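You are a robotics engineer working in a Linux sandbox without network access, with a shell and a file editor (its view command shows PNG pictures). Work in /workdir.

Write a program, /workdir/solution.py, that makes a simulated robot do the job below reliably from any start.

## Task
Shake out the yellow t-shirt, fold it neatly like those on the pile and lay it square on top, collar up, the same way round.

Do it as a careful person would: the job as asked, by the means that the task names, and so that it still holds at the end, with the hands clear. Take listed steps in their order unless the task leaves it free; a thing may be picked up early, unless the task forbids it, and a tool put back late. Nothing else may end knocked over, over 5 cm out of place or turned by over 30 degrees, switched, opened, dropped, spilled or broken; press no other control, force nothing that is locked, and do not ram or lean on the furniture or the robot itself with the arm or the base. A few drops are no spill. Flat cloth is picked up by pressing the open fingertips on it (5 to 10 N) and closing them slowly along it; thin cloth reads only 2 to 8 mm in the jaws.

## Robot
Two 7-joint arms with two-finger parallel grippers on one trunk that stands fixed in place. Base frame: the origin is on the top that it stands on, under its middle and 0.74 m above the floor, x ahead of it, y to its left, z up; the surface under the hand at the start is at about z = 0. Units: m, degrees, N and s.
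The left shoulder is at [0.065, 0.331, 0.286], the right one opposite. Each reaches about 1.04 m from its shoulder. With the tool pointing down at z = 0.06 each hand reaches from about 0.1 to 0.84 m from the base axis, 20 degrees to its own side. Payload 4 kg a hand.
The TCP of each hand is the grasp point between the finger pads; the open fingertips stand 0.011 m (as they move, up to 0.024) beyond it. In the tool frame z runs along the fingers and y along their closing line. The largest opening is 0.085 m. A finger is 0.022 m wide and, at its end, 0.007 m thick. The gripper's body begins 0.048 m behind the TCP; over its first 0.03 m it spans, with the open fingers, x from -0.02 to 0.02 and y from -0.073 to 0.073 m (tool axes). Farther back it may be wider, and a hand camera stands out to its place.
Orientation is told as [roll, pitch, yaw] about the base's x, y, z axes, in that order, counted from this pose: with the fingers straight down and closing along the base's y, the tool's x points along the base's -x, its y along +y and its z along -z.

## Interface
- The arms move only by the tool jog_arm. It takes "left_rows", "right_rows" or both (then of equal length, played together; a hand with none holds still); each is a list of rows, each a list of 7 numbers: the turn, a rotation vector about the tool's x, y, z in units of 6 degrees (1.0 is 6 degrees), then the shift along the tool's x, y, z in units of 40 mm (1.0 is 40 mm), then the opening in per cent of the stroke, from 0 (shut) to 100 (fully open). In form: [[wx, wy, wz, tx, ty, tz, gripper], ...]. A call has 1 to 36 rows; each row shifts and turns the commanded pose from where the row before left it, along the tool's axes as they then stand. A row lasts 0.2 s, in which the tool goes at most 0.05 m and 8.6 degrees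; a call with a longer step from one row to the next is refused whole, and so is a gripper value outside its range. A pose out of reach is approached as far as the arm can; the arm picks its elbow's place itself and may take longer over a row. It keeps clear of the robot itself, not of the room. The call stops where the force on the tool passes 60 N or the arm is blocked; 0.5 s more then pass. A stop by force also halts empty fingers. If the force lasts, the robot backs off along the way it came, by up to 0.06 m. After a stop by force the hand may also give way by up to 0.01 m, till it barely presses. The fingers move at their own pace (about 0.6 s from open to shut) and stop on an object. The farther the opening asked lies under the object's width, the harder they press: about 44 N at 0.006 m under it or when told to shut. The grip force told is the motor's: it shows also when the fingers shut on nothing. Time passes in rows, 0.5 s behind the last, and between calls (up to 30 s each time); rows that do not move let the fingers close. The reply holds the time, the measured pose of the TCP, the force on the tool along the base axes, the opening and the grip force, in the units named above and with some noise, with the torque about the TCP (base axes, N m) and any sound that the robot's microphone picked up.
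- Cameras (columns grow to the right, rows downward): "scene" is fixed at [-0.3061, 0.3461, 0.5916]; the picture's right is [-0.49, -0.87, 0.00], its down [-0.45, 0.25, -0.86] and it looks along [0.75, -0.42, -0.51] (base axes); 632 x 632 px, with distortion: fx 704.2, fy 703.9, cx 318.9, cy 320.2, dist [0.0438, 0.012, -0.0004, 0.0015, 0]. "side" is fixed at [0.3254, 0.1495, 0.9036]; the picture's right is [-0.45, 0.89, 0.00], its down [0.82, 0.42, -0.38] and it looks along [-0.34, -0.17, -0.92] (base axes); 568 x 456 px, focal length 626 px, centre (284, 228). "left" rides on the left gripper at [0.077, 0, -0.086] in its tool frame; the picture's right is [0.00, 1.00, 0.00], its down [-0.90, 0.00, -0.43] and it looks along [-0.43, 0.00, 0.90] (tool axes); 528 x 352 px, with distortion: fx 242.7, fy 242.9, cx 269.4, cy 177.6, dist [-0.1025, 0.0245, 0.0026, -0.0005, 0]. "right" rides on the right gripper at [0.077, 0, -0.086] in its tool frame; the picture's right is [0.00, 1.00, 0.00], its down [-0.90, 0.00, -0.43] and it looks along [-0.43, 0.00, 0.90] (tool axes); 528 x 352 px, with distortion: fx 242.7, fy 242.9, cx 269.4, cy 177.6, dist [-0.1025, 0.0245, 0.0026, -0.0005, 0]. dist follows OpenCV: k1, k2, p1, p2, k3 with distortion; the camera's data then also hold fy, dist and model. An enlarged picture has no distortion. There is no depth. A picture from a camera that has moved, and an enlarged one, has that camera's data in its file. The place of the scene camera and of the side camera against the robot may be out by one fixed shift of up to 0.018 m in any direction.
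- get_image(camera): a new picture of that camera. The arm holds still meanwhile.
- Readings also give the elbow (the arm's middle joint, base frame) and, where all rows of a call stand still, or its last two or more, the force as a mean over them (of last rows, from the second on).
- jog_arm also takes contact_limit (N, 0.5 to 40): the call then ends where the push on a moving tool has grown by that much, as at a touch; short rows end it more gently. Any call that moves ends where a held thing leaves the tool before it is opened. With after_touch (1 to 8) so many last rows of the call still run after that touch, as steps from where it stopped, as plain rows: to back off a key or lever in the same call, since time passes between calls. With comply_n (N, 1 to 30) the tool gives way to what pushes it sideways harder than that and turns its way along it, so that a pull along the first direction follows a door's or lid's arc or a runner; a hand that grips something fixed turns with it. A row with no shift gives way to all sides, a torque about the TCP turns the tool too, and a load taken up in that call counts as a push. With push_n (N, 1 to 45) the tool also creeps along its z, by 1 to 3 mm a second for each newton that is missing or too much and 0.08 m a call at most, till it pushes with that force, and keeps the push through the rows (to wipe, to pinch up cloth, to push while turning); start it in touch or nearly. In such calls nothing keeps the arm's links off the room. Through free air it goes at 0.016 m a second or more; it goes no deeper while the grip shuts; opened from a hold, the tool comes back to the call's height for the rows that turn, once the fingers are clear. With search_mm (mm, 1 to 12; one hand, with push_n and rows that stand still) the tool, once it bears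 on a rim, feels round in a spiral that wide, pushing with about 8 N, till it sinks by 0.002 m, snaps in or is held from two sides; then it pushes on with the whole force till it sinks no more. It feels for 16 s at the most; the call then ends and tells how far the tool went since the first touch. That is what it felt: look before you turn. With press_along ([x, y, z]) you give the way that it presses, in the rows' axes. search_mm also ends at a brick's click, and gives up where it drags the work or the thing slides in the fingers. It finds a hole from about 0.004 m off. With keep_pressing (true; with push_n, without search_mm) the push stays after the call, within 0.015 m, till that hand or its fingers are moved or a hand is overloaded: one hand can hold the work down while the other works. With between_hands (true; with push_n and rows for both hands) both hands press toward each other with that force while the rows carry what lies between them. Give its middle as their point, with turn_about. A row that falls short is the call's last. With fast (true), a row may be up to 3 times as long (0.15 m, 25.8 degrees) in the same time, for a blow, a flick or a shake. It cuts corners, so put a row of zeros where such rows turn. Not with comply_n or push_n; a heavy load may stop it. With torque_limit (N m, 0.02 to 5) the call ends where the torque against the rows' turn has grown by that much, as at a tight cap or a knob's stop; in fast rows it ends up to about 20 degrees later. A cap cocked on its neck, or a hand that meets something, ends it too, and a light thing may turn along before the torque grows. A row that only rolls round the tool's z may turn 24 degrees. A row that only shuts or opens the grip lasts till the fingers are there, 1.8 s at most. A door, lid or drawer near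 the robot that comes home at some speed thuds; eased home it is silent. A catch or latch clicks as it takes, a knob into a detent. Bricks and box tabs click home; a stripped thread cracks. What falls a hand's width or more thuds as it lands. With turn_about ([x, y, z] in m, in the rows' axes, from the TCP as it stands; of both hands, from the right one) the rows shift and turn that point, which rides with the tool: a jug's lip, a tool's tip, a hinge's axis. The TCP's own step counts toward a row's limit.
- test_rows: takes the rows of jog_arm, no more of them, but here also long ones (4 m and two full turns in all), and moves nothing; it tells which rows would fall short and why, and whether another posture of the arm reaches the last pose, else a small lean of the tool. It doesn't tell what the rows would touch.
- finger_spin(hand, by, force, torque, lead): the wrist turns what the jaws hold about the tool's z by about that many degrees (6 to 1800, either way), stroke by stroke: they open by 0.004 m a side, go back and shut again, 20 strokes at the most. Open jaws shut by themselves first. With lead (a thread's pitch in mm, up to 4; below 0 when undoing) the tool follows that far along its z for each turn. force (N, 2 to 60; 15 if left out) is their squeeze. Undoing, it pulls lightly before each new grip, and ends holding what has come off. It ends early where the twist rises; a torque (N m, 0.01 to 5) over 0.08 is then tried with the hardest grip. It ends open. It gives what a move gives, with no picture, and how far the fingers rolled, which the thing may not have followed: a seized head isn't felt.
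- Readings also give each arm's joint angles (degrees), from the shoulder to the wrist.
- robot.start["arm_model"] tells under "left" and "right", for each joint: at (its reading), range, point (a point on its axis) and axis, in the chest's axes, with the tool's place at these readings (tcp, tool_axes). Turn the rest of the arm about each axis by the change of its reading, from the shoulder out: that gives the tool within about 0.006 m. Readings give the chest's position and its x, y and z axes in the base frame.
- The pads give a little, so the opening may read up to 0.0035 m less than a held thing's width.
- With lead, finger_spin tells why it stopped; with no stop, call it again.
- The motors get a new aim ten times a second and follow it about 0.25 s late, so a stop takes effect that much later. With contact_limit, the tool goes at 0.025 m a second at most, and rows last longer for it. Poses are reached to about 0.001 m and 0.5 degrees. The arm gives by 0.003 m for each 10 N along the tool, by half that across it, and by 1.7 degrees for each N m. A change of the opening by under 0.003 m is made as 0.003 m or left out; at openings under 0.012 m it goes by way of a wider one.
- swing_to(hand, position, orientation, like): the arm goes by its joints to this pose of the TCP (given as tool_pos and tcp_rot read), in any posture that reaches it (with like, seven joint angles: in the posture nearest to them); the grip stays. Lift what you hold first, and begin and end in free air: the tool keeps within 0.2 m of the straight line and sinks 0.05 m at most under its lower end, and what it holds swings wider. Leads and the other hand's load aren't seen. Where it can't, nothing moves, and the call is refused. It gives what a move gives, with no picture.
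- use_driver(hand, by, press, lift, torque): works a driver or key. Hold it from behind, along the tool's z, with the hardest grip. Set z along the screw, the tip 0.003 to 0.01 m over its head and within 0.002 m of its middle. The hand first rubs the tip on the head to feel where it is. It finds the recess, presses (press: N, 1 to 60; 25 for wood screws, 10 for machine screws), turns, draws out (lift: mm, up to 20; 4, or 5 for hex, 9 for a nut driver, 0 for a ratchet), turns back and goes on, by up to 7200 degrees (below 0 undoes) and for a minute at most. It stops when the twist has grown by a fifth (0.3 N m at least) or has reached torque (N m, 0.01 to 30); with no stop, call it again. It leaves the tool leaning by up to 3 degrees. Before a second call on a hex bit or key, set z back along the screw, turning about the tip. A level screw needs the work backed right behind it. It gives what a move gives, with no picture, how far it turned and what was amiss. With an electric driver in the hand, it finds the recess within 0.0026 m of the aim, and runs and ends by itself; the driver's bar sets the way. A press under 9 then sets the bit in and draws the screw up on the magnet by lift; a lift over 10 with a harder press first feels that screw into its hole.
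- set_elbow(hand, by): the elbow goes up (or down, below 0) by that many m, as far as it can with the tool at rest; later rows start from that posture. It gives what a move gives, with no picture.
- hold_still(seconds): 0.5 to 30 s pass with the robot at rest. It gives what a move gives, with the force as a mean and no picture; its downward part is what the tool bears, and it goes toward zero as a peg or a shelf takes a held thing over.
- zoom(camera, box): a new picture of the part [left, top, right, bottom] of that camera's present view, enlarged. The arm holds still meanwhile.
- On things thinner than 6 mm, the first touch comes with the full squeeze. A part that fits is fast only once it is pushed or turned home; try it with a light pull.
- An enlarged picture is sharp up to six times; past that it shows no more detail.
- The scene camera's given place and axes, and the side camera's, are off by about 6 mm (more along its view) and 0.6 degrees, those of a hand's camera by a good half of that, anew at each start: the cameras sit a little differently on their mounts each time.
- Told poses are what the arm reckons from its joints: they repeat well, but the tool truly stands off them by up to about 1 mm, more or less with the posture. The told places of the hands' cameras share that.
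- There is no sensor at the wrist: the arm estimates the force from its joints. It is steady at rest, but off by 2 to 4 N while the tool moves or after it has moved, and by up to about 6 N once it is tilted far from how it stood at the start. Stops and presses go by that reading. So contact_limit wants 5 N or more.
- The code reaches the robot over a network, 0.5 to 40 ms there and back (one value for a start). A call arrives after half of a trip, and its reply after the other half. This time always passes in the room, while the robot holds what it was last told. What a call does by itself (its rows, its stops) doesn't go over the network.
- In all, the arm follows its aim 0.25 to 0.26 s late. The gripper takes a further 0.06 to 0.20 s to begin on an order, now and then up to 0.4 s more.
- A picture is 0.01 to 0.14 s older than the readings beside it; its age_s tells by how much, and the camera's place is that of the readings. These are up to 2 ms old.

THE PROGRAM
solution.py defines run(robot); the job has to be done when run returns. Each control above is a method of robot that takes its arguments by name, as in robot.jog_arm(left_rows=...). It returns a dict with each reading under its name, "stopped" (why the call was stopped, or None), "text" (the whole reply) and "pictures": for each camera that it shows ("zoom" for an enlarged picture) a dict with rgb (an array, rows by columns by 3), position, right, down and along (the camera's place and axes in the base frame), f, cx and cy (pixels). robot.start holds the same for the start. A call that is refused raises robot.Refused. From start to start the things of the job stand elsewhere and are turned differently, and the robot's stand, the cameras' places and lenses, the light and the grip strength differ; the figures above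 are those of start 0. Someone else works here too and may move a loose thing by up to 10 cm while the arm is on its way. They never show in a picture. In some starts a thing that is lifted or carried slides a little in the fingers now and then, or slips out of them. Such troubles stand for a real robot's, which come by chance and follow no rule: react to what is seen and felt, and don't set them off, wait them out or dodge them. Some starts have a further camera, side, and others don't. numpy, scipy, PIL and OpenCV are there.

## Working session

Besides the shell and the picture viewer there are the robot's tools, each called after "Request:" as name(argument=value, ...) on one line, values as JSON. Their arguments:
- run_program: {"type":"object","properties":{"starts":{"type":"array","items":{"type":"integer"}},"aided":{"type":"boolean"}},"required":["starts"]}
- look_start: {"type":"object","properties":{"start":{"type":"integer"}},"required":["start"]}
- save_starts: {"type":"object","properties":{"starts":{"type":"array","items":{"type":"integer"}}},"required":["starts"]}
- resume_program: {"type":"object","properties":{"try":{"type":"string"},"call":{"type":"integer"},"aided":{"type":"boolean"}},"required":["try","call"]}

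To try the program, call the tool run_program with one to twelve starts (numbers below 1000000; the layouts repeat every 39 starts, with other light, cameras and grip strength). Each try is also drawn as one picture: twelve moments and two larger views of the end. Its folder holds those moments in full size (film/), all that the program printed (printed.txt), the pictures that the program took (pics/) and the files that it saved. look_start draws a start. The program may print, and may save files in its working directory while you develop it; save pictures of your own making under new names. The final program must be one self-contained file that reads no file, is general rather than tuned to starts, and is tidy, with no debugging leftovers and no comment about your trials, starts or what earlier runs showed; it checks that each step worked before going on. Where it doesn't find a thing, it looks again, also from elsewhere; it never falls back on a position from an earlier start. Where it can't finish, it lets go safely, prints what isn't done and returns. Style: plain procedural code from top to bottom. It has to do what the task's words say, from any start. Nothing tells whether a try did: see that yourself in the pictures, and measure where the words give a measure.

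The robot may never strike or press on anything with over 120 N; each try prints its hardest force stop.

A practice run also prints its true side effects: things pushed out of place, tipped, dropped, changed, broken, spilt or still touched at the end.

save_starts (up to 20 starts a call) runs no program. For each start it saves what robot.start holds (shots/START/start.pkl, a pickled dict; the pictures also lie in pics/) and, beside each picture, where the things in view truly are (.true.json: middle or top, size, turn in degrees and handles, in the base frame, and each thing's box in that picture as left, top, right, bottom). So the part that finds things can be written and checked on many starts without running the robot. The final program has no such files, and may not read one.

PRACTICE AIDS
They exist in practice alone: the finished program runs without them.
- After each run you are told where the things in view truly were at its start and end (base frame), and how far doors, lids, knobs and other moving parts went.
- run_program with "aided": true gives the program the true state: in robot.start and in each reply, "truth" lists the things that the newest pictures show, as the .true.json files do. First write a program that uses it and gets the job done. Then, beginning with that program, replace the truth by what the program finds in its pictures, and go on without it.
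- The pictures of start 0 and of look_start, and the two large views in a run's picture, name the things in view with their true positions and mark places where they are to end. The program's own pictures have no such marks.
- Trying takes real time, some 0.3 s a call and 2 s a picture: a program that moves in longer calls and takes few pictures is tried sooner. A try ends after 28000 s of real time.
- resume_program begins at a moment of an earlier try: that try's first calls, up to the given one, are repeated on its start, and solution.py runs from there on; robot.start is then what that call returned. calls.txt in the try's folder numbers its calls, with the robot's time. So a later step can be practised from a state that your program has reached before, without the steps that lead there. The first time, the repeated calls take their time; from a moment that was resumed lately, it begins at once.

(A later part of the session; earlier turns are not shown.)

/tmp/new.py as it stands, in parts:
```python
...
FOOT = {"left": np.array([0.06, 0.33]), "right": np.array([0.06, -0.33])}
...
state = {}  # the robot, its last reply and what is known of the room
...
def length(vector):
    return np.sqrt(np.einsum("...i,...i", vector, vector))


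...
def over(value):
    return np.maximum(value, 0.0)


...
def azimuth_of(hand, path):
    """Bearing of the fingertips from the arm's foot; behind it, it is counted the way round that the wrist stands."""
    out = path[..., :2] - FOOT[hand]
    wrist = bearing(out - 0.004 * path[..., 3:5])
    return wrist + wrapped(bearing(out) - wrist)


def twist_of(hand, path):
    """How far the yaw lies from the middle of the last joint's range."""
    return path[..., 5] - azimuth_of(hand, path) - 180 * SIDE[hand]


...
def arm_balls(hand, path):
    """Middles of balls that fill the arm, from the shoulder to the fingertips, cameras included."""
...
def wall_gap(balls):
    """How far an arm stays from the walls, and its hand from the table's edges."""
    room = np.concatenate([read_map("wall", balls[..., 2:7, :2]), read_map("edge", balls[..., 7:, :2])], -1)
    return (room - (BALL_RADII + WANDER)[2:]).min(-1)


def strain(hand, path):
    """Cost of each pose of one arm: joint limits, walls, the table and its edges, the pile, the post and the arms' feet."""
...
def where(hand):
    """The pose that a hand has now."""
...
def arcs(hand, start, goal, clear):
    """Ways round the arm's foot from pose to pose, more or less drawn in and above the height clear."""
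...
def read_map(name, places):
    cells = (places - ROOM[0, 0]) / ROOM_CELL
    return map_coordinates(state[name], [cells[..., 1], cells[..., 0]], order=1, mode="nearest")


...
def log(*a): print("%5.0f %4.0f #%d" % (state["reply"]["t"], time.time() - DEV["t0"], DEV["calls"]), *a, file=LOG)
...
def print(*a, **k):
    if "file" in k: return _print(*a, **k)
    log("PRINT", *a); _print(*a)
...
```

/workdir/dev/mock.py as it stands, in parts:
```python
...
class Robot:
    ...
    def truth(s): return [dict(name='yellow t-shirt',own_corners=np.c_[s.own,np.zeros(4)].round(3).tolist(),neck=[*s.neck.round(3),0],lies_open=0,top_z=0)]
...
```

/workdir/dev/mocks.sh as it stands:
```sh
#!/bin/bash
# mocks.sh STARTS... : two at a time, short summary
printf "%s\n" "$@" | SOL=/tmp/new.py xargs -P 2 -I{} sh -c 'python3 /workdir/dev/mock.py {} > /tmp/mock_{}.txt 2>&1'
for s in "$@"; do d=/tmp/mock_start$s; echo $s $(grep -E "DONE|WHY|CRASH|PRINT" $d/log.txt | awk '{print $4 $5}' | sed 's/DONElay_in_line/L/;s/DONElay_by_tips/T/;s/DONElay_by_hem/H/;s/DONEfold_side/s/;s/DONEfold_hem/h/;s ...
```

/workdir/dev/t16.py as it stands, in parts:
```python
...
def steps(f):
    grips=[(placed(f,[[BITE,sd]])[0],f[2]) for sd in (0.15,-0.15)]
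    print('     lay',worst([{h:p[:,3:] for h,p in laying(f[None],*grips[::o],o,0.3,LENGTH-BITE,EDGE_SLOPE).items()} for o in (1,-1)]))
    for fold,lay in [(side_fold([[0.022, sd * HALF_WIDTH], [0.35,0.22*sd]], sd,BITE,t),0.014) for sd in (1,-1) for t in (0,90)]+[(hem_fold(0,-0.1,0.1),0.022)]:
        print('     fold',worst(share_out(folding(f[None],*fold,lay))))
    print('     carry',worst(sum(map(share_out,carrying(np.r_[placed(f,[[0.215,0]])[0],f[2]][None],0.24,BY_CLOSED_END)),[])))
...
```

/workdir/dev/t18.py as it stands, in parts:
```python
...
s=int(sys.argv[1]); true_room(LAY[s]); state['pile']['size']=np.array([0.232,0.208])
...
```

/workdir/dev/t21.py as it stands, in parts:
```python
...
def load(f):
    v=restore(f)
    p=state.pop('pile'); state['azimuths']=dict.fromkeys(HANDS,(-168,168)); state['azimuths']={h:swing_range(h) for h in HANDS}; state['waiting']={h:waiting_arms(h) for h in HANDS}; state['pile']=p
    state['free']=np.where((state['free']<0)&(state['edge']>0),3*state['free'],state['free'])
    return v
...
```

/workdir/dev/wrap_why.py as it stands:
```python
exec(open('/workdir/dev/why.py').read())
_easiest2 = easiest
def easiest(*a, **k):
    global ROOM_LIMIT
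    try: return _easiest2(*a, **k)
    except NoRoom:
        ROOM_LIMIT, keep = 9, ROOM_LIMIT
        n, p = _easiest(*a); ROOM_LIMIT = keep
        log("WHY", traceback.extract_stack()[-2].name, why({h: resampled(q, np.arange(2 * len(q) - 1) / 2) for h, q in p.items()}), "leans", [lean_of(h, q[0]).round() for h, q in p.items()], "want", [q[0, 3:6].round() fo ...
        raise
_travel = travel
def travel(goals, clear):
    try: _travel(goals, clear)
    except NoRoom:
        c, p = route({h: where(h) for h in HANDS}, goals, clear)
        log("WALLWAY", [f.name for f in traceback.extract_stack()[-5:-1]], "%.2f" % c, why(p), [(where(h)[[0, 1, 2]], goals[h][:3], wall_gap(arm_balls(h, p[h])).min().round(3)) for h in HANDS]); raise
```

```bash
cd /workdir; for r in 396219 407178; do echo == $r; awk '{d=$2-p; p=$2; n=substr($4,1,1); printf "%d%s%.1f ", $1, n, d} END{print ""}' runs/034_start$r/calls.txt | fold -w 220; done; sed -n 80,140p dev/wrap.py
```

```text
== 396219
1g0.1 2g0.0 3s2.0 4g0.0 5s6.7 6g0.0 7s6.8 8g0.0 9s8.0 10g0.1 11s6.7 12g0.0 13s6.7 14g0.0 15j4.8 16s2.0 17g0.0 18j4.3 19j1.1 20j1.7 21j1.1 22j2.7 23g0.0 24j33.0 25s1.5 26g0.0 27j4.1 28j1.6 29s1.9 30j1.5 31j3.1 32g0.0 33j2
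.1 34g0.0 35j3.8 36j8.3 37j3.8 38j2.7 39j2.7 40j3.5 41j2.7 42j2.9 43j3.3 44g0.0 45j4.2 46g0.0 47j3.8 48s1.8 49j8.1 50j3.9 51j3.6 52j3.3 53s2.5 54j3.0 55j2.8 56j2.7 57j2.2 58s1.6 59j4.5 60s1.4 61s2.3 62g0.0 63j14.9 64s2.0
 65s1.4 66j13.5 67j3.1 68j2.7 69j0.8 70j2.6 71j3.1 72j2.6 73j2.3 74j3.9 75s1.4 76g0.1 77j3.3 78s2.2 79g0.0 80j9.7 81j3.1 82j9.1 83j3.3 84s1.6 85j2.7 86s1.7 87j2.3 88j1.5 89j2.0 90j2.8 91s2.0 92j2.6 93j2.4 94j4.7 95s1.7 9
6s3.0 97g0.0 98j2.7 99g0.0 100j11.9 101s1.5 102j3.3 103s2.5 104j3.3 105j3.7 106j3.7 107j2.5 108j0.9 109j2.4 110j2.9 111s1.4 112j2.5 113j2.3 114j3.2 115s1.6 116g0.0 117j3.2 118s2.5 119g0.0 120j6.0 121j3.8 122s1.4 123s3.1 
124j3.1 125g0.0 126j2.8 127j4.2 128j1.7 129j1.7 130j2.2 131j3.0 132j3.4 133j3.1 134j4.5 135s1.5 136j3.3 137s1.5 138s1.6 139g0.0 140j3.0 141g0.0 142j2.3 143g0.0 144j5.0 145g0.0 146j2.8 147j1.7 148j3.0 149j3.9 150s2.4 151s
2.0 152g0.0 153j4.5 154s2.0 155g0.0 156j4.4 157g0.0 158j2.8 159j2.3 160j2.3 161s1.8 162s1.6 163j4.2 164s1.7 165g0.1 166j4.8 167j2.5 168j1.5 169s1.9 170j1.7 171j2.8 172g0.0 173j3.9 174g0.1 175j2.7 176j4.3 177j3.0 178j3.2 
179j2.6 180s2.2 181g0.0 182j3.2 183g0.0 184j7.1 185g0.0 186j2.8 187j1.3 188j3.5 189j2.5 190j4.6 191j2.6 192j2.7 193g0.1 
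== 407178
1g0.1 2g0.0 3s2.1 4g0.0 5s6.7 6g0.0 7s6.8 8g0.0 9s5.5 10g0.0 11s6.7 12g0.0 13s6.8 14g0.0 15j4.6 16s1.9 17g0.1 18j4.5 19j0.9 20j2.2 21j1.1 22j2.6 23g0.0 24j33.5 25s1.4 26g0.1 27j3.1 28j1.4 29j1.6 30s2.0 31j2.3 32j3.2 33g0
.0 34j2.8 35g0.0 36j4.0 37j8.6 38j4.0 39j2.8 40j2.7 41j3.4 42j2.7 43j3.0 44j3.3 45g0.0 46j3.6 47g0.0 48j3.6 49s1.7 50j4.0 51j3.7 52j4.1 53j3.9 54s3.7 55j2.8 56j3.1 57j3.0 58j2.2 59s1.4 60j3.4 61g0.0 62j13.1 63s4.8 64j3.1
 65j3.4 66j2.7 67s2.9 68j3.5 69s2.0 70j2.3 71j0.8 72s2.1 73j2.7 74j2.7 75j3.4 76j3.0 77j3.5 78s1.3 79g0.0 80j3.5 81g0.0 82j11.3 83s2.1 84j4.0 85j4.3 86j2.3 87j0.8 88j2.9 89j3.5 90s2.5 91j3.3 92j3.0 93s2.2 94j4.4 95s1.4 9
6s3.5 97g0.0 98j2.9 99g0.0 100j5.2 101s3.4 102g0.0 103j5.1 104g0.0 105j2.8 106j3.3 107j1.7 108j0.9 109j3.3 110j3.6 111s2.0 112j3.0 113j2.4 114s1.1 115j4.2 116s1.5 117g0.0 118j4.2 119j2.7 120s1.7 121g0.0 122j4.9 123g0.0 1
24j2.8 125j1.7 126j2.5 127j3.9 128s1.7 129g0.0 130j5.1 131s3.0 132g0.0 133j4.5 134j3.3 135g0.0 136j2.8 137j2.0 138j2.2 139s1.5 140s1.3 141j3.8 142s1.7 143g0.0 144j5.0 145j3.5 146s2.4 147j3.6 148g0.0 149j2.9 150j3.7 151j2
.5 152s1.3 153j3.4 154j2.5 155s2.3 156g0.0 157j2.5 158g0.0 159j1.8 160g0.0 161j6.0 162s2.3 163j2.7 164g0.0 165j2.8 166j1.3 167j2.7 168j2.7 169s1.1 170j3.7 171j2.6 172j3.4 173g0.0 
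def move(*steps, **k):
    _move(*steps, **k)
    if len(steps) == 9: log("closed", hands_text(steps[0]))
def restore(path):
    d = pickle.load(open(path, "rb")); state.update(d["room"]); state.update(d["keep"]); state["unseen"] = state["unseen"] > 0
    for p in d["pictures"]: p["open"] = np.float32(p["open"])
    places = grid([*d["middle"], 0], 0.45, CELL); colours, worth, outline, mask = shirt_patch(d["pictures"], places, d["height"], 7)
    return {"pictures": d["pictures"], "places": places, "colours": colours, "mask": mask, "height": d["height"], "outline": places[outline[:, 1], outline[:, 0]], "depth": np.where((worth == 0) & (robot_gap(places) < 0.06), FRINGE, depth_inside(mask, CELL)), "area": mask.sum() * CELL ** 2}
_run = run
def run(robot):
    state["reply"] = robot.start
    try: (globals().get("dev_run") or _run)(Spy(robot))
    except BaseException as e:
        log("CRASH", traceback.format_exc()); _print("CRASH", repr(e))
    log("TRUTH", tee()); log("END")
after("pile_height", lambda out, p, pl: log("pile_height", out, len(p)))
```

```bash
cd /workdir; cat dev/load.py; python3 - <<'E'
import json,numpy as np
P=json.load(open('/workdir/dev/piles.json'))
out=[]
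for k,(x,y,a) in P.items():
    u=np.array([np.cos(np.radians(a)),np.sin(np.radians(a))])
    d=[0.40-(np.array(f)-[x,y])@u for f in ([0.06,0.33],[0.06,-0.33])]
    out.append((round(min(d),3),int(k),round(a),np.round(d,2).tolist()))
for o in sorted(out): print(o)
E
```

```text
import glob,pickle,time,json,sys
sys.path.insert(0,'/workdir/dev'); import kin
for _f in sorted(glob.glob('/workdir/src/*.py')): exec(compile(open(_f).read(),_f,'exec'))
np.set_printoptions(precision=3,suppress=True,linewidth=200)
def survey_pics(s):
    d=pickle.load(open(f'/workdir/shots/{s}/start.pkl','rb')); state.update(model=d['arm_model'],reply=dict(d),opening={'left':100,'right':100})
    pics=[with_open_view(d['pictures'][h],h) for h in HANDS]
    shots=pickle.load(open(f'/workdir/runs/007_start{s}/shots.pkl','rb'))
    for i,(h,r) in enumerate(shots):
        sg=1 if d[h+'_joint angles'][6]>0 else -1; j7=(120*sg,0,-120*sg)[i%3]
        q2,q4,q6,_=posture(0.277,0.426,0.)
        state['reply'][h+'_joint angles']=[40.6,q2,0,q4,0,q6,j7]
        pics.append(with_open_view(r['pictures'][h],h))
    return pics
def upright(im): return np.ascontiguousarray(im.transpose(1,0,2)[::-1,::-1])
(np.float64(0.117), 18, 90, [0.12, 0.78])
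(np.float64(0.117), 23, 90, [0.12, 0.78])
(np.float64(0.117), 27, -90, [0.78, 0.12])
(np.float64(0.117), 30, 90, [0.12, 0.78])
(np.float64(0.171), 3, -45, [0.64, 0.17])
(np.float64(0.221), 17, 45, [0.22, 0.69])
(np.float64(0.221), 21, 45, [0.22, 0.69])
(np.float64(0.271), 0, 45, [0.27, 0.74])
(np.float64(0.271), 5, 45, [0.27, 0.74])
(np.float64(0.271), 6, 45, [0.27, 0.74])
(np.float64(0.271), 7, 45, [0.27, 0.74])
(np.float64(0.271), 14, 45, [0.27, 0.74])
(np.float64(0.271), 15, 45, [0.27, 0.74])
(np.float64(0.271), 20, 45, [0.27, 0.74])
(np.float64(0.271), 36, 45, [0.27, 0.74])
(np.float64(0.321), 9, -45, [0.79, 0.32])
(np.float64(0.321), 12, 45, [0.32, 0.79])
(np.float64(0.321), 16, 45, [0.32, 0.79])
(np.float64(0.321), 38, 45, [0.32, 0.79])
(np.float64(0.637), 1, 0, [0.64, 0.64])
(np.float64(0.637), 2, 0, [0.64, 0.64])
(np.float64(0.637), 8, 0, [0.64, 0.64])
(np.float64(0.637), 10, 0, [0.64, 0.64])
(np.float64(0.637), 19, 0, [0.64, 0.64])
(np.float64(0.637), 22, 0, [0.64, 0.64])
(np.float64(0.637), 26, 0, [0.64, 0.64])
(np.float64(0.637), 29, 0, [0.64, 0.64])
(np.float64(0.637), 31, 0, [0.64, 0.64])
(np.float64(0.687), 4, 0, [0.69, 0.69])
(np.float64(0.687), 11, 0, [0.69, 0.69])
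(np.float64(0.687), 13, 0, [0.69, 0.69])
(np.float64(0.687), 24, 0, [0.69, 0.69])
(np.float64(0.687), 25, 0, [0.69, 0.69])
(np.float64(0.687), 32, 0, [0.69, 0.69])
(np.float64(0.687), 33, 0, [0.69, 0.69])
(np.float64(0.687), 34, 0, [0.69, 0.69])
(np.float64(0.687), 35, 0, [0.69, 0.69])
(np.float64(0.687), 37, 0, [0.69, 0.69])
```

```bash
cd /workdir; for r in 296403 ; do echo == $r; awk '{d=$2-p; p=$2; n=substr($4,1,1); printf "%d%s%.1f%s ", $1, n, d, ($1%20==0?"[" $2 "]":"")} END{print ""}' runs/034_start$r/calls.txt | fold -w 220; done; cat dev/kin.py; ls runs/034_start396219/film; python3 - <<'E'
import json,glob,numpy as np
for r in (396219,407178):
  for f in sorted(glob.glob(f'/workdir/runs/034_start{r}/pics/*.json'))[8:16]:
    p=json.load(open(f)); print(r,f.split('/')[-1],np.round(p['position'],2),np.round(p['right'],2))
E
```

```text
== 296403
1g0.1 2g0.0 3s1.8 4g0.0 5s6.8 6g0.0 7s6.7 8g0.0 9s2.7 10g0.0 11s6.7 12g0.0 13s6.8 14g0.0 15j6.0 16g0.0 17j3.8 18j3.1 19s2.7 20g0.1[47.3] 21j3.6 22j3.9 23s2.7 24g0.0 25j3.6 26s2.1 27j3.5 28s1.6 29s3.0 30g0.0 31j5.9 32g0.0
 33j6.8 34s1.2 35j1.0 36j1.6 37j1.2 38j2.8 39s1.3 40g0.0[93.1] 41j32.5 42g0.0 43j3.0 44j3.1 45j4.1 46j3.8 47s4.1 48j2.4 49j2.9 50s1.9 51j2.9 52j2.4 53s1.6 54j4.1 55g0.0 56j5.1 57j2.3 58s2.3 59j1.9 60s3.1[176.6] 61j2.6 62
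s2.0 63g0.0 64j2.2 65s1.3 66g0.0 67j2.3 68s1.4 69g0.0 70j4.1 71s2.3 72j3.9 73s2.9 74s1.3 75g0.0 76j4.7 77s1.9 78j2.8 79s2.5 80j2.5[217.3] 81s2.3 82j8.2 83j3.8 84j4.5 85j2.9 86j3.2 87j2.8 88j2.3 89j3.2 90s4.8 91g0.0 92j4.
6 93s2.7 94j8.7 95j3.9 96j4.6 97j3.0 98j2.9 99j2.7 100j2.4[290.8] 101j2.9 102g0.1 103j12.8 104j3.4 105j3.8 106s1.9 107j8.4 108j3.0 109s1.4 110j2.4 111j0.9 112j2.1 113j3.5 114j2.5 115j3.0 116j3.2 117g0.0 118j3.1 119s2.1 1
20g0.1[351.4] 121j4.5 122s1.6 123g0.0 124j5.3 125s3.8 126j2.5 127s1.3 128j2.5 129s2.2 130s2.0 131g0.0 132j12.5 133s1.7 134j9.5 135j3.1 136s1.4 137j2.7 138j1.0 139s1.4 140j2.1[412.5] 141j3.5 142j2.6 143j3.1 144j3.7 145s1.
8 146g0.0 147j4.5 148s2.3 149s1.4 150g0.0 151j11.2 152s1.6 153j8.3 154j3.3 155j2.4 156j1.6 157j2.2 158j3.5 159j3.3 160j3.2[476.0] 161j3.7 162s2.2 163g0.0 164j3.1 165s1.6 166g0.0 167j3.1 168s1.5 169g0.0 170j4.9 171j3.7 17
2g0.0 173j2.8 174j4.1 175j2.0 176j0.8 177j2.0 178j4.2 179s3.9 180j4.4[524.0] 181j3.0 182s3.1 183j5.0 184s1.6 185g0.0 186j3.6 187g0.1 188j2.9 189g0.0 190j4.8 191g0.1 192j2.7 193j2.1 194j3.0 195j3.4 196g0.0 197j2.5 198s1.7
 199g0.0 200j4.2[567.8] 201s2.7 202g0.1 203j2.9 204j2.7 205j2.3 206j3.6 207g0.0 208j2.1 209g0.0 210j5.2 211g0.0 212j2.8 213j3.5 214j2.4 215s1.7 216j3.0 217g0.0 218j5.3 219s3.1 220g0.0[611.2] 221j2.3 222g0.0 223j8.3 224j1
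.5 225s2.3 226j1.5 227s3.1 228j2.8 229g0.0 230j4.3 231s2.7 232g0.0 233j3.6 234s2.8 235j3.1 236s4.0 237g0.0 238j8.5 239s1.3 240j2.9[666.2] 241g0.0 242j3.2 243j1.3 244j4.1 245s3.1 246j4.1 247s1.6 248j3.1 249j2.6 250j3.7 25
1j4.1 252j2.1 253s1.5 254j4.2 255s1.4 256j2.6 257j3.1 258j2.8 259s1.3 260g0.0[716.1] 
import numpy as np, pickle
from scipy.spatial.transform import Rotation as Rot
R0=np.diag([-1.,1.,-1.])
def rodr(a,t):
    K=np.array([[0,-a[2],a[1]],[a[2],0,-a[0]],[-a[1],a[0],0]])
    return np.eye(3)+np.sin(t)*K+(1-np.cos(t))*K@K
def fk(m,q):
    R=np.eye(3); t=np.array([0,0,0.2858]); pts=[];axs=[]
    for i in range(7):
        p=np.array(m['point'][i]); a=np.array(m['axis'][i]); a=a/np.linalg.norm(a)
        pts.append(R@p+t); axs.append(R@a)
        Q=rodr(a,np.radians(q[i]-m['at'][i]))
        t=t+R@(p-Q@p); R=R@Q
    return R@np.array(m['tcp'])+t, R@np.array(m['tool_axes']).T, np.array(pts), np.array(axs)
def ik(m,q,p,R,it=30):
    q=np.array(q,float); lo,hi=np.array(m['range']).T
    for _ in range(it):
        c,C,pts,axs=fk(m,q)
        e=np.r_[p-c,0.3*Rot.from_matrix(R@C.T).as_rotvec()]
        if np.linalg.norm(e)<5e-4: break
        J=np.vstack([np.cross(axs,c-pts).T,0.3*axs.T])
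        free=np.ones(7,bool)
        for k in range(3):
            Jf=J*free
            dq=np.degrees(Jf.T@np.linalg.solve(Jf@Jf.T+1e-4*np.eye(6),e))
            dq*=min(1,15/max(np.abs(dq).max(),1e-9))
            hit=((q+dq>hi)&(q>=hi-1e-6))|((q+dq<lo)&(q<=lo+1e-6))
            if not hit.any(): break
            free&=~hit
        q=np.clip(q+dq,lo,hi)
    return q,np.linalg.norm(e)
if __name__=='__main__':
    d=pickle.load(open('shots/2/start.pkl','rb')); M=d['arm_model']
    np.set_printoptions(precision=3,suppress=True)
    for h in M:
        print(h); r=fk(M[h],np.zeros(7)); print(r[0],r[1],r[2],r[3],sep='\n')
    for h,q in [('left',[17.8, 21.7, -39.4, 44.4, 15.5, 117.4, 132.2]),('right',[-86.8, 86.2, -96.4, 112.9, -3.8, 63.7, 175.3])]:
        print(fk(M[h],q)[:2])
00_0s.png
01_30s.png
02_49s.png
03_102s.png
04_122s.png
05_166s.png
06_204s.png
07_262s.png
08_308s.png
09_383s.png
10_455s.png
11_536s.png
396219 010_right.json [ 0.29 -0.23  0.53] [-0.98 -0.18 -0.  ]
396219 013_left.json [0.29 0.23 0.53] [ 0.98 -0.17 -0.  ]
396219 016_left.json [0.33 0.1  0.53] [-0.64 -0.77  0.  ]
396219 019_left.json [0.2  0.13 0.53] [-0.34  0.94 -0.01]
396219 023_right.json [0.65 0.06 0.53] [ 0.07 -0.98 -0.2 ]
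396219 031_right.json [ 0.69 -0.02  0.53] [ 0.81 -0.55  0.2 ]
396219 035_right.json [0.34 0.16 0.56] [ 0.87 -0.5   0.  ]
396219 043_right.json [0.35 0.08 0.56] [ 0.42 -0.9  -0.03]
407178 010_right.json [ 0.29 -0.23  0.53] [-0.98 -0.18  0.  ]
407178 013_left.json [0.29 0.23 0.53] [ 0.99 -0.17 -0.  ]
407178 016_left.json [0.33 0.1  0.53] [-0.64 -0.77  0.  ]
407178 019_left.json [0.2  0.13 0.53] [-0.35  0.94 -0.  ]
407178 023_right.json [ 0.69 -0.01  0.53] [-0.06 -0.98 -0.2 ]
407178 031_right.json [ 0.7  -0.02  0.53] [ 0.82 -0.55  0.19]
407178 035_right.json [0.34 0.16 0.57] [ 0.87 -0.5  -0.  ]
407178 044_right.json [0.35 0.08 0.56] [ 0.42 -0.9  -0.03]
```

```bash
cd /workdir; cat > dev/wrap_travel.py <<'E'
_move2 = move
def move(*steps, **k):
    if len(steps) == 2 and np.ndim(next(iter(steps[1].values()))) == 2 and len(next(iter(steps[1].values()))) > 30:
        for h, p in steps[1].items():
            g = wall_gap(arm_balls(h, p)); b = arm_balls(h, p); eg = read_map("wall", b[:, 3, :2])
            pol = lambda q: "az%4.0f r%.2f z%.2f tw%4.0f" % (azimuth_of(h, q), length(q[:2] - FOOT[h]), q[2], twist_of(h, q))
            if eg.min() < 0.2: log("TRAVEL", h, pol(p[0]), "|", pol(p[eg.argmin()]), "|", pol(p[-1]), "gap %.3f elbow %.3f" % (g.min(), eg.min()))
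    _move2(*steps, **k)
    log("Q", " ".join("%s%s e%s" % (h[0], np.round(state["reply"][h + "_joint angles"]).astype(int).tolist(), np.round(state["reply"][h + "_elbow"], 2).tolist()) for h in steps[0]))
E
cat src/*.py dev/wrap.py dev/wrap_why.py dev/wrap_travel.py > /tmp/new.py; time dev/mocks.sh 18 3; grep TRAVEL /tmp/mock_start18/log.txt | head -30;  grep TRAVEL /tmp/mock_start3/log.txt | head -30; grep -h azimuths /tmp/mock_start{18,3}/log.txt
```

```text
18 LLTTHsshK. 0 sim time 344 holding 112 real 94
3 LLTTHssh(c)K. 0 sim time 447 holding 133 real 103
   30    2 #14 TRAVEL left az -40 r0.28 z0.43 tw-120 | az -40 r0.28 z0.43 tw-120 | az -90 r0.42 z0.42 tw-120 gap -0.015 elbow 0.075
   45   44 #23 TRAVEL left az -90 r0.42 z0.42 tw-120 | az -15 r0.42 z0.42 tw-120 | az -15 r0.42 z0.42 tw-120 gap 0.034 elbow 0.124
   56   45 #27 TRAVEL left az -15 r0.42 z0.42 tw-120 | az -15 r0.42 z0.42 tw-120 | az -42 r0.39 z0.12 tw  11 gap 0.034 elbow 0.124
   64   48 #30 TRAVEL left az -42 r0.39 z0.35 tw  11 | az -42 r0.39 z0.35 tw  11 | az -44 r0.81 z0.62 tw -86 gap 0.052 elbow 0.143
   77   48 #35 TRAVEL left az -53 r0.23 z0.13 tw -77 | az -53 r0.23 z0.13 tw -77 | az -90 r0.42 z0.25 tw -77 gap 0.028 elbow 0.118
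   81   49 #37 TRAVEL left az -90 r0.42 z0.25 tw -77 | az -79 r0.29 z0.22 tw -56 | az -44 r0.71 z0.12 tw   6 gap 0.024 elbow 0.114
  112   63 #49 TRAVEL left az -52 r0.56 z0.46 tw -70 | az -15 r0.42 z0.25 tw -70 | az -15 r0.42 z0.25 tw -70 gap 0.037 elbow 0.127
  121   63 #51 TRAVEL left az -15 r0.42 z0.25 tw -70 | az -15 r0.42 z0.25 tw -70 | az -66 r0.43 z0.12 tw  43 gap 0.037 elbow 0.127
  143   64 #61 TRAVEL left az -48 r0.21 z0.13 tw -45 | az -48 r0.21 z0.13 tw -45 | az -45 r0.50 z0.46 tw   0 gap 0.039 elbow 0.129
  158   73 #67 TRAVEL left az -60 r0.62 z0.46 tw   0 | az -39 r0.27 z0.17 tw 120 | az -35 r0.21 z0.12 tw 141 gap 0.040 elbow 0.130
  203   75 #85 TRAVEL left az -38 r0.62 z0.46 tw  -0 | az -15 r0.42 z0.42 tw  -0 | az -15 r0.42 z0.42 tw  -0 gap 0.034 elbow 0.124
  212   78 #89 TRAVEL left az -15 r0.42 z0.42 tw   0 | az -15 r0.42 z0.42 tw   0 | az -22 r0.48 z0.12 tw  32 gap 0.034 elbow 0.124
  237   79 #100 TRAVEL left az  -9 r0.50 z0.13 tw   5 | az  -9 r0.50 z0.25 tw   5 | az  -9 r0.50 z0.25 tw   5 gap 0.036 elbow 0.126
  240   80 #102 TRAVEL left az  -9 r0.50 z0.25 tw   5 | az  -9 r0.50 z0.25 tw   5 | az -15 r0.42 z0.25 tw   5 gap 0.036 elbow 0.126
  243   80 #103 TRAVEL left az -15 r0.42 z0.25 tw   5 | az -15 r0.42 z0.25 tw   5 | az -90 r0.42 z0.25 tw   5 gap 0.037 elbow 0.127
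  254   82 #107 TRAVEL left az -90 r0.42 z0.25 tw   5 | az -12 r0.53 z0.13 tw -82 | az -12 r0.53 z0.12 tw -82 gap 0.056 elbow 0.149
  265   83 #112 TRAVEL left az -15 r0.39 z0.13 tw -79 | az -15 r0.39 z0.13 tw -79 | az -38 r0.44 z0.46 tw  35 gap 0.046 elbow 0.136
  268   83 #114 TRAVEL left az -37 r0.44 z0.46 tw  35 | az -37 r0.44 z0.46 tw  35 | az -60 r0.50 z0.46 tw   0 gap 0.072 elbow 0.172
  277   85 #117 TRAVEL left az -60 r0.50 z0.46 tw   0 | az -33 r0.28 z0.21 tw -53 | az -24 r0.21 z0.12 tw -70 gap 0.034 elbow 0.124
  293   86 #124 TRAVEL left az -16 r0.34 z0.13 tw -78 | az -16 r0.34 z0.13 tw -78 | az -45 r0.44 z0.46 tw  35 gap 0.039 elbow 0.129
  296   88 #126 TRAVEL left az -45 r0.44 z0.46 tw  35 | az -15 r0.42 z0.25 tw  35 | az -15 r0.42 z0.25 tw  35 gap 0.037 elbow 0.127
  298   88 #127 TRAVEL left az -15 r0.42 z0.25 tw  35 | az -16 r0.31 z0.15 tw  17 | az -16 r0.29 z0.12 tw  12 gap 0.018 elbow 0.108
  310   89 #132 TRAVEL left az -64 r0.56 z0.13 tw  60 | az -50 r0.39 z0.38 tw  41 | az -45 r0.44 z0.46 tw  35 gap 0.052 elbow 0.143
  320   90 #136 TRAVEL left az -45 r0.44 z0.46 tw  35 | az -45 r0.44 z0.46 tw  35 | az -23 r0.62 z0.42 tw  35 gap 0.080 elbow 0.185
  322   93 #138 TRAVEL left az -22 r0.62 z0.42 tw  35 | az -27 r0.59 z0.32 tw  34 | az -37 r0.52 z0.13 tw  33 gap 0.084 elbow 0.191
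  341   94 #146 TRAVEL left az -27 r0.83 z0.17 tw  27 | az -23 r0.63 z0.45 tw   1 | az -22 r0.62 z0.46 tw   0 gap 0.089 elbow 0.199
   30    2 #14 TRAVEL right az  40 r0.28 z0.43 tw-120 | az 150 r0.23 z0.27 tw-120 | az 165 r0.30 z0.25 tw-120 gap 0.021 elbow 0.111
   45    3 #19 TRAVEL right az 165 r0.30 z0.25 tw-120 | az 165 r0.31 z0.31 tw-115 | az 165 r0.32 z0.42 tw-105 gap 0.070 elbow 0.160
   46    6 #21 TRAVEL right az 165 r0.32 z0.42 tw-105 | az 160 r0.28 z0.29 tw -53 | az 156 r0.24 z0.17 tw  -6 gap 0.063 elbow 0.153
   52    6 #25 TRAVEL right az 156 r0.24 z0.17 tw  -6 | az 159 r0.27 z0.26 tw -16 | az 165 r0.32 z0.42 tw -35 gap 0.050 elbow 0.140
   54   44 #27 TRAVEL right az 165 r0.32 z0.42 tw -35 | az 165 r0.32 z0.42 tw -35 | az 165 r0.32 z0.42 tw -35 gap 0.088 elbow 0.178
   56   45 #29 TRAVEL right az 165 r0.32 z0.42 tw -35 | az 147 r0.22 z0.39 tw -35 | az  45 r0.20 z0.25 tw -35 gap 0.020 elbow 0.110
   70   45 #32 TRAVEL right az  45 r0.20 z0.25 tw -35 | az  48 r0.23 z0.23 tw -24 | az  61 r0.39 z0.12 tw  30 gap 0.063 elbow 0.153
   77   48 #35 TRAVEL right az  61 r0.39 z0.35 tw  30 | az  61 r0.39 z0.35 tw  30 | az  68 r0.79 z0.62 tw -88 gap 0.085 elbow 0.175
  106   48 #44 TRAVEL right az  63 r0.20 z0.13 tw -83 | az  54 r0.20 z0.19 tw -83 | az  45 r0.20 z0.25 tw -83 gap 0.057 elbow 0.147
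  114   49 #47 TRAVEL right az  45 r0.20 z0.25 tw -83 | az 139 r0.24 z0.25 tw -83 | az 150 r0.30 z0.25 tw -83 gap 0.027 elbow 0.117
  122   50 #50 TRAVEL right az 150 r0.30 z0.25 tw -83 | az 138 r0.24 z0.25 tw -74 | az  30 r0.20 z0.25 tw   4 gap 0.027 elbow 0.117
  136   50 #53 TRAVEL right az  30 r0.20 z0.25 tw   4 | az  40 r0.33 z0.21 tw   4 | az  68 r0.69 z0.12 tw   4 gap 0.034 elbow 0.151
  162   54 #62 TRAVEL right az  51 r0.21 z0.13 tw -71 | az 140 r0.24 z0.24 tw -71 | az 150 r0.30 z0.25 tw -71 gap 0.033 elbow 0.123
  176   64 #66 TRAVEL right az 150 r0.30 z0.25 tw -71 | az 140 r0.24 z0.26 tw -71 | az  45 r0.20 z0.33 tw -71 gap 0.024 elbow 0.114
  189   64 #69 TRAVEL right az  45 r0.20 z0.33 tw -71 | az  49 r0.22 z0.24 tw -35 | az  54 r0.25 z0.12 tw  13 gap 0.061 elbow 0.151
  209   66 #78 TRAVEL right az  35 r0.33 z0.13 tw  12 | az  35 r0.33 z0.13 tw  12 | az  45 r0.20 z0.25 tw  12 gap 0.029 elbow 0.137
  212   66 #80 TRAVEL right az  45 r0.20 z0.25 tw  12 | az  48 r0.26 z0.28 tw  16 | az  68 r0.62 z0.46 tw  35 gap 0.063 elbow 0.153
  222   75 #84 TRAVEL right az  67 r0.62 z0.46 tw  35 | az  39 r0.29 z0.12 tw  32 | az  39 r0.29 z0.12 tw  32 gap 0.056 elbow 0.146
  250   76 #95 TRAVEL right az  99 r0.51 z0.13 tw -71 | az  70 r0.42 z0.37 tw -70 | az  60 r0.50 z0.46 tw -70 gap 0.107 elbow 0.197
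  255   79 #99 TRAVEL right az  60 r0.62 z0.46 tw  -0 | az  49 r0.36 z0.12 tw  -9 | az  49 r0.36 z0.12 tw  -9 gap 0.065 elbow 0.155
  286   80 #111 TRAVEL right az  47 r0.75 z0.13 tw  92 | az  45 r0.26 z0.31 tw  92 | az  45 r0.20 z0.33 tw  92 gap 0.065 elbow 0.155
  290   81 #113 TRAVEL right az  45 r0.20 z0.33 tw  92 | az  47 r0.26 z0.35 tw  78 | az  60 r0.62 z0.46 tw   0 gap 0.064 elbow 0.154
  300   82 #117 TRAVEL right az  60 r0.62 z0.46 tw  -0 | az  76 r0.25 z0.46 tw -25 | az  82 r0.38 z0.46 tw -35 gap 0.025 elbow 0.115
  310   83 #121 TRAVEL right az  82 r0.38 z0.46 tw -35 | az  34 r0.41 z0.12 tw  14 | az  34 r0.41 z0.12 tw  14 gap 0.026 elbow 0.149
  320   85 #126 TRAVEL right az  67 r0.42 z0.13 tw -19 | az  75 r0.30 z0.25 tw -19 | az  75 r0.30 z0.25 tw -19 gap 0.071 elbow 0.161
  323   85 #128 TRAVEL right az  75 r0.30 z0.25 tw -19 | az  58 r0.24 z0.25 tw -19 | az  45 r0.20 z0.25 tw -19 gap 0.055 elbow 0.145
  325   87 #130 TRAVEL right az  45 r0.20 z0.25 tw -19 | az  50 r0.24 z0.23 tw -22 | az  86 r0.51 z0.12 tw -39 gap 0.062 elbow 0.152
  339   88 #136 TRAVEL right az  67 r0.42 z0.13 tw -19 | az  48 r0.23 z0.23 tw -19 | az  45 r0.20 z0.25 tw -19 gap 0.063 elbow 0.153
  342   90 #138 TRAVEL right az  45 r0.20 z0.25 tw -19 | az  46 r0.31 z0.22 tw -34 | az  51 r0.74 z0.12 tw -92 gap 0.066 elbow 0.156
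  359   91 #144 TRAVEL right az  55 r0.32 z0.13 tw -96 | az  49 r0.25 z0.20 tw -96 | az  45 r0.20 z0.25 tw -96 gap 0.061 elbow 0.156
   30    2 #14 azimuths {'left': (np.int64(-108), np.int64(18)), 'right': (np.int64(-6), np.int64(174))}
   38    3 #17 azimuths {'left': (np.int64(-108), np.int64(18)), 'right': (np.int64(-6), np.int64(174))}
   30    2 #14 azimuths {'left': (np.int64(-168), np.int64(78)), 'right': (np.int64(24), np.int64(174))}
   46    4 #21 azimuths {'left': (np.int64(-168), np.int64(78)), 'right': (np.int64(24), np.int64(174))}
real	1m43.573s
user	3m11.253s
sys	0m4.412s
```

```bash
cd /workdir; python3 - <<'E'
from PIL import Image
import glob
fs=['runs/034_start396219/film/02_49s.png','runs/034_start396219/film/03_102s.png']+sorted(glob.glob('runs/034_start407178/film/*'))[2:4]
print(fs)
ims=[Image.open(f).convert('RGB') for f in fs]; print([i.size for i in ims])
w,h=ims[0].size
S=Image.new('RGB',(2*w,2*h))
for n,i in enumerate(ims): S.paste(i.resize((w,h)),(n%2*w,n//2*h))
S.thumbnail((1300,1300)); S.save('v/a.png')
E
```

```text
['runs/034_start396219/film/02_49s.png', 'runs/034_start396219/film/03_102s.png', 'runs/034_start407178/film/02_47s.png', 'runs/034_start407178/film/03_92s.png']
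[(640, 400), (640, 400), (640, 400), (640, 400)]
```

View /workdir/v/a.png

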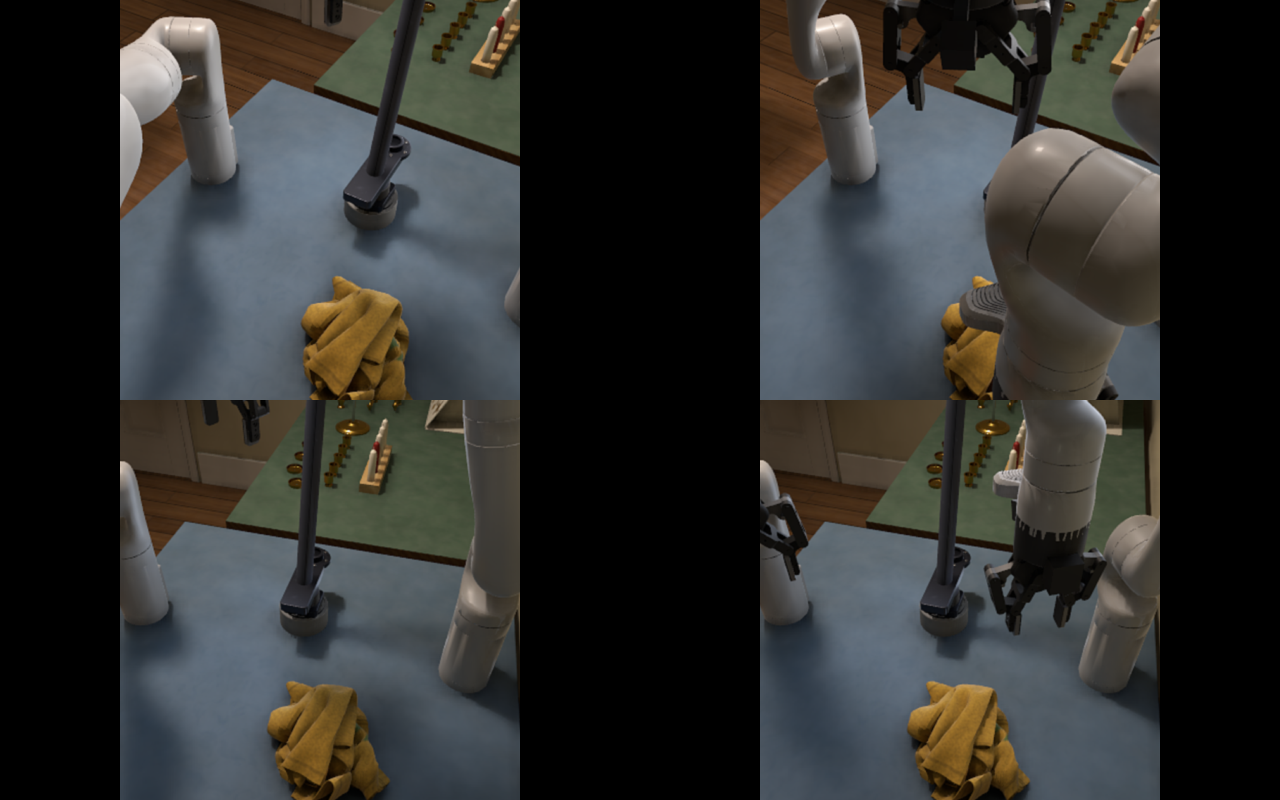

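Request:
save_starts(starts=[407178,396219,296403,55744,244533,17043])

```text
shots/407178: start.pkl, pics/000_scene.true.json, pics/000_right.true.json, pics/000_left.true.json, pics/000_side.true.json
shots/396219: start.pkl, pics/000_scene.true.json, pics/000_right.true.json, pics/000_left.true.json, pics/000_side.true.json
shots/296403: start.pkl, pics/000_scene.true.json, pics/000_right.true.json, pics/000_left.true.json, pics/000_side.true.json
shots/55744: start.pkl, pics/000_scene.true.json, pics/000_right.true.json, pics/000_left.true.json, pics/000_side.true.json
shots/244533: start.pkl, pics/000_scene.true.json, pics/000_right.true.json, pics/000_left.true.json, pics/000_side.true.json
shots/17043: start.pkl, pics/000_scene.true.json, pics/000_right.true.json, pics/000_left.true.json, pics/000_side.true.json
```

```bash
cd /workdir; ls runs/034_start407178/pics | head -30 | tr '\n' ' '; cat runs/034_start407178/pics/031_right.json
```

```text
000_left.json 000_left.png 000_right.json 000_right.png 000_scene.json 000_scene.png 000_side.json 000_side.png 001_left.json 001_left.png 002_right.json 002_right.png 004_right.json 004_right.png 007_right.json 007_right.png 010_right.json 010_right.png 013_left.json 013_left.png 016_left.json 016_left.png 019_left.json 019_left.png 023_right.json 023_right.png 031_right.json 031_right.png 035_right.json 035_right.png {"position": [0.698, -0.0167, 0.5339], "right": [0.8153, -0.5463, 0.1919], "down": [-0.5751, -0.8025, 0.1588], "along": [0.0673, -0.2399, -0.9685], "f": 242.7, "cx": 269.4, "cy": 177.6, "fy": 242.9, "dist": [-0.1025, 0.0245, 0.0026, -0.0005, 0], "model": "radial", "age_s": 0.036}
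```

```bash
cd /workdir; cat > dev/replay.py <<'E'
# mock kinematics + the real pictures of a clean run, until the program takes another way: replay.py RUN_DIR [max pictures]
import sys,os,glob,json,numpy as np,pickle
sys.path.insert(0,'/workdir/dev'); import mock
from PIL import Image
run=os.path.abspath(sys.argv[1]); st=int(run.split('start')[-1]); most=int(sys.argv[2]) if len(sys.argv)>2 else 999
mock.PILES[st]=json.load(open('/workdir/dev/piles.json'))[str(st%39)]
files=[f for f in sorted(glob.glob(run+'/pics/*.png')) if not f.split('/')[-1].startswith('000')]
class R(mock.Robot):
    n=0
    def get_image(s,camera):
        if s.n>=min(most,len(files)): raise SystemError('end')
        f=files[s.n]; s.n+=1; p=json.load(open(f[:-4]+'.json')); p['rgb']=np.array(Image.open(f).convert('RGB'))
        for k in ('position','right','down','along'): p[k]=np.array(p[k])
        c,M=s.c[camera]; off=np.linalg.norm(c+M@[0.077,0,-0.086]-p['position'])
        s.G['log']('PIC',f.split('/')[-1],camera,'off %.3f'%off)
        if camera not in f or off>0.07: raise SystemError('other way')
        return {'pictures':{camera:p},'truth':s.truth()}
d=f'/tmp/replay_start{st}'; os.makedirs(d,exist_ok=True); os.chdir(d)
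g={}; exec(compile(open(os.environ.get('SOL','/tmp/new.py')).read(),'sol','exec'),g); r=R(st,g)
g['after']('feel_pile',lambda out: g['state']['pile'].update(height=0.057))
g['run'](r); pickle.dump({k:v for k,v in g['state'].items() if k not in('robot',)},open('state.pkl','wb'))
E
(python3 dev/replay.py runs/034_start407178 13 > /tmp/r1.txt 2>&1 &  python3 dev/replay.py runs/034_start296403 20 > /tmp/r2.txt 2>&1; wait); cat /tmp/r1.txt /tmp/r2.txt | cut -c1-200; grep -E "PIC|TRAVEL|azim|pile " /tmp/replay_start407178/log.txt | tail -n +7| cut -c1-200;  grep -E "PIC|TRAVEL|azim|pile " /tmp/replay_start296403/log.txt | tail -n +7 | cut -c1-200
```

```text
MOCK wall/post 47.300000000000004 left 0.013 0.26 [0.27 0.21 0.31]
CRASH SystemError('other way')
CRASH SystemError('other way')
   25    1 #11 PIC 016_left.png left off 0.001
   30    1 #13 PIC 019_left.png left off 0.002
   30    2 #14 azimuths {'left': (np.int64(-108), np.int64(18)), 'right': (np.int64(-6), np.int64(174))}
   30    2 #14 TRAVEL left az -40 r0.28 z0.43 tw-120 | az -40 r0.28 z0.43 tw-120 | az -90 r0.42 z0.42 tw-120 gap -0.005 elbow 0.085
   38    2 #16 PIC 023_right.png right off 0.001
   38    3 #17 azimuths {'left': (np.int64(-108), np.int64(18)), 'right': (np.int64(-6), np.int64(174))}
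   38    4 #17 pile {'frame': array([ 0.729,  0.05 , 91.081]), 'size': array([0.234, 0.209]), 'height': np.float64(0.05200000000000001)} {}
   45    5 #22 PIC 031_right.png right off 0.004
   45    5 #23 pile {'frame': array([ 0.72 ,  0.052, 91.081]), 'size': array([0.23 , 0.207]), 'height': 0.057} {}
   45   40 #23 TRAVEL left az -90 r0.42 z0.42 tw-120 | az -75 r0.30 z0.25 tw-120 | az -75 r0.30 z0.25 tw-120 gap 0.026 elbow 0.116
   47   40 #24 PIC 035_right.png right off 0.001
   47   41 #25 TRAVEL left az -75 r0.30 z0.25 tw-120 | az -32 r0.24 z0.30 tw-120 | az   0 r0.20 z0.33 tw-120 gap -0.018 elbow 0.072
   55   41 #27 TRAVEL left az   0 r0.20 z0.33 tw-120 | az  -3 r0.25 z0.31 tw-120 | az -15 r0.42 z0.25 tw-120 gap 0.011 elbow 0.101
   58   41 #28 PIC 044_right.png right off 0.113
   25    1 #11 PIC 015_left.png left off 0.001
   30    1 #13 PIC 018_left.png left off 0.001
   30    2 #14 azimuths {'left': (np.int64(-174), np.int64(84)), 'right': (np.int64(24), np.int64(174))}
   30    2 #14 TRAVEL right az  40 r0.28 z0.43 tw-120 | az  40 r0.28 z0.43 tw-120 | az  40 r0.28 z0.43 tw-120 gap 0.045 elbow 0.154
   38    2 #16 PIC 021_left.png left off 0.002
   38    3 #17 TRAVEL right az  40 r0.28 z0.43 tw-120 | az  45 r0.30 z0.42 tw-120 | az  45 r0.30 z0.42 tw-120 gap 0.045 elbow 0.151
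   45    3 #19 PIC 026_left.png left off 0.001
   45    3 #20 TRAVEL right az  45 r0.30 z0.42 tw-120 | az  45 r0.30 z0.42 tw-120 | az  45 r0.42 z0.42 tw-120 gap 0.061 elbow 0.151
   56    3 #23 PIC 032_left.png left off 0.001
   56    4 #24 TRAVEL right az  45 r0.42 z0.42 tw-120 | az  45 r0.20 z0.42 tw-120 | az  45 r0.20 z0.42 tw-120 gap 0.060 elbow 0.150
   64    4 #26 TRAVEL right az  45 r0.20 z0.42 tw-120 | az  66 r0.25 z0.34 tw-120 | az  90 r0.30 z0.25 tw-120 gap 0.037 elbow 0.127
   77    4 #29 PIC 040_left.png left off 0.001
   77    5 #30 azimuths {'left': (np.int64(-174), np.int64(84)), 'right': (np.int64(24), np.int64(174))}
   77    8 #30 TRAVEL right az  90 r0.30 z0.25 tw-120 | az  68 r0.25 z0.34 tw-120 | az  45 r0.20 z0.42 tw-120 gap 0.042 elbow 0.132
   86    8 #32 TRAVEL right az  45 r0.20 z0.42 tw-120 | az  45 r0.20 z0.42 tw-120 | az  45 r0.42 z0.25 tw-120 gap 0.066 elbow 0.156
   94    8 #34 PIC 043_right.png left off 0.262
```

```bash
cd /workdir; cat > /tmp/dbg.py <<'E'
_handiest = handiest
def handiest(hand, goals, cost):
    out = _handiest(hand, goals, cost)
    if len(goals) < 300:
        best = np.argsort(cost)[:40]
        ways = np.array([arcs(hand, where(hand), goal, 0.13) for goal in goals[best]])
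        way = strain(hand, ways).max(-1).min(-1); tot = cost[best] + 3 * over(way - 0.03)
        pol = lambda q: "az%4.0f r%.2f z%.2f" % (azimuth_of(hand, q), length(q[:2] - FOOT[hand]), q[2])
        log("REST", hand, "now", pol(where(hand)), "%.3f" % strain(hand, where(hand)), "|", " | ".join("%s %.3f %.3f" % (pol(goals[best[i]]), cost[best[i]], way[i]) for i in np.argsort(tot)[:4]))
    return out
E
cat /tmp/new.py /tmp/dbg.py > /tmp/new2.py; SOL=/tmp/new2.py python3 dev/replay.py runs/034_start407178 13 > /tmp/r1.txt 2>&1; grep -E "PIC|TRAVEL|REST" /tmp/replay_start407178/log.txt | tail -n 9| cut -c1-260
```

```text
   42    4 #21 REST left now az -90 r0.42 z0.42 0.005 | az -90 r0.42 z0.42 0.005 0.005 | az -90 r0.42 z0.42 0.005 0.005 | az -75 r0.42 z0.42 0.007 0.005 | az -75 r0.42 z0.33 0.008 0.005
   45    4 #22 PIC 031_right.png right off 0.004
   45   37 #23 REST left now az -90 r0.42 z0.42 0.005 | az -75 r0.30 z0.25 0.063 0.008 | az -15 r0.42 z0.42 0.064 0.006 | az -15 r0.42 z0.33 0.088 0.006 | az -15 r0.42 z0.25 0.092 0.005
   45   37 #23 TRAVEL left az -90 r0.42 z0.42 tw-120 | az -75 r0.30 z0.25 tw-120 | az -75 r0.30 z0.25 tw-120 gap 0.026 elbow 0.116
   47   37 #24 PIC 035_right.png right off 0.001
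   47   38 #25 REST left now az -75 r0.30 z0.25 0.008 | az -15 r0.42 z0.25 0.013 0.008 | az -15 r0.42 z0.33 0.014 0.008 | az -15 r0.42 z0.42 0.014 0.008 | az -30 r0.42 z0.42 0.038 0.008
   47   38 #25 TRAVEL left az -75 r0.30 z0.25 tw-120 | az -32 r0.24 z0.30 tw-120 | az   0 r0.20 z0.33 tw-120 gap -0.018 elbow 0.072
   55   38 #27 TRAVEL left az   0 r0.20 z0.33 tw-120 | az  -3 r0.25 z0.31 tw-120 | az -15 r0.42 z0.25 tw-120 gap 0.011 elbow 0.101
   58   38 #28 PIC 044_right.png right off 0.113
```

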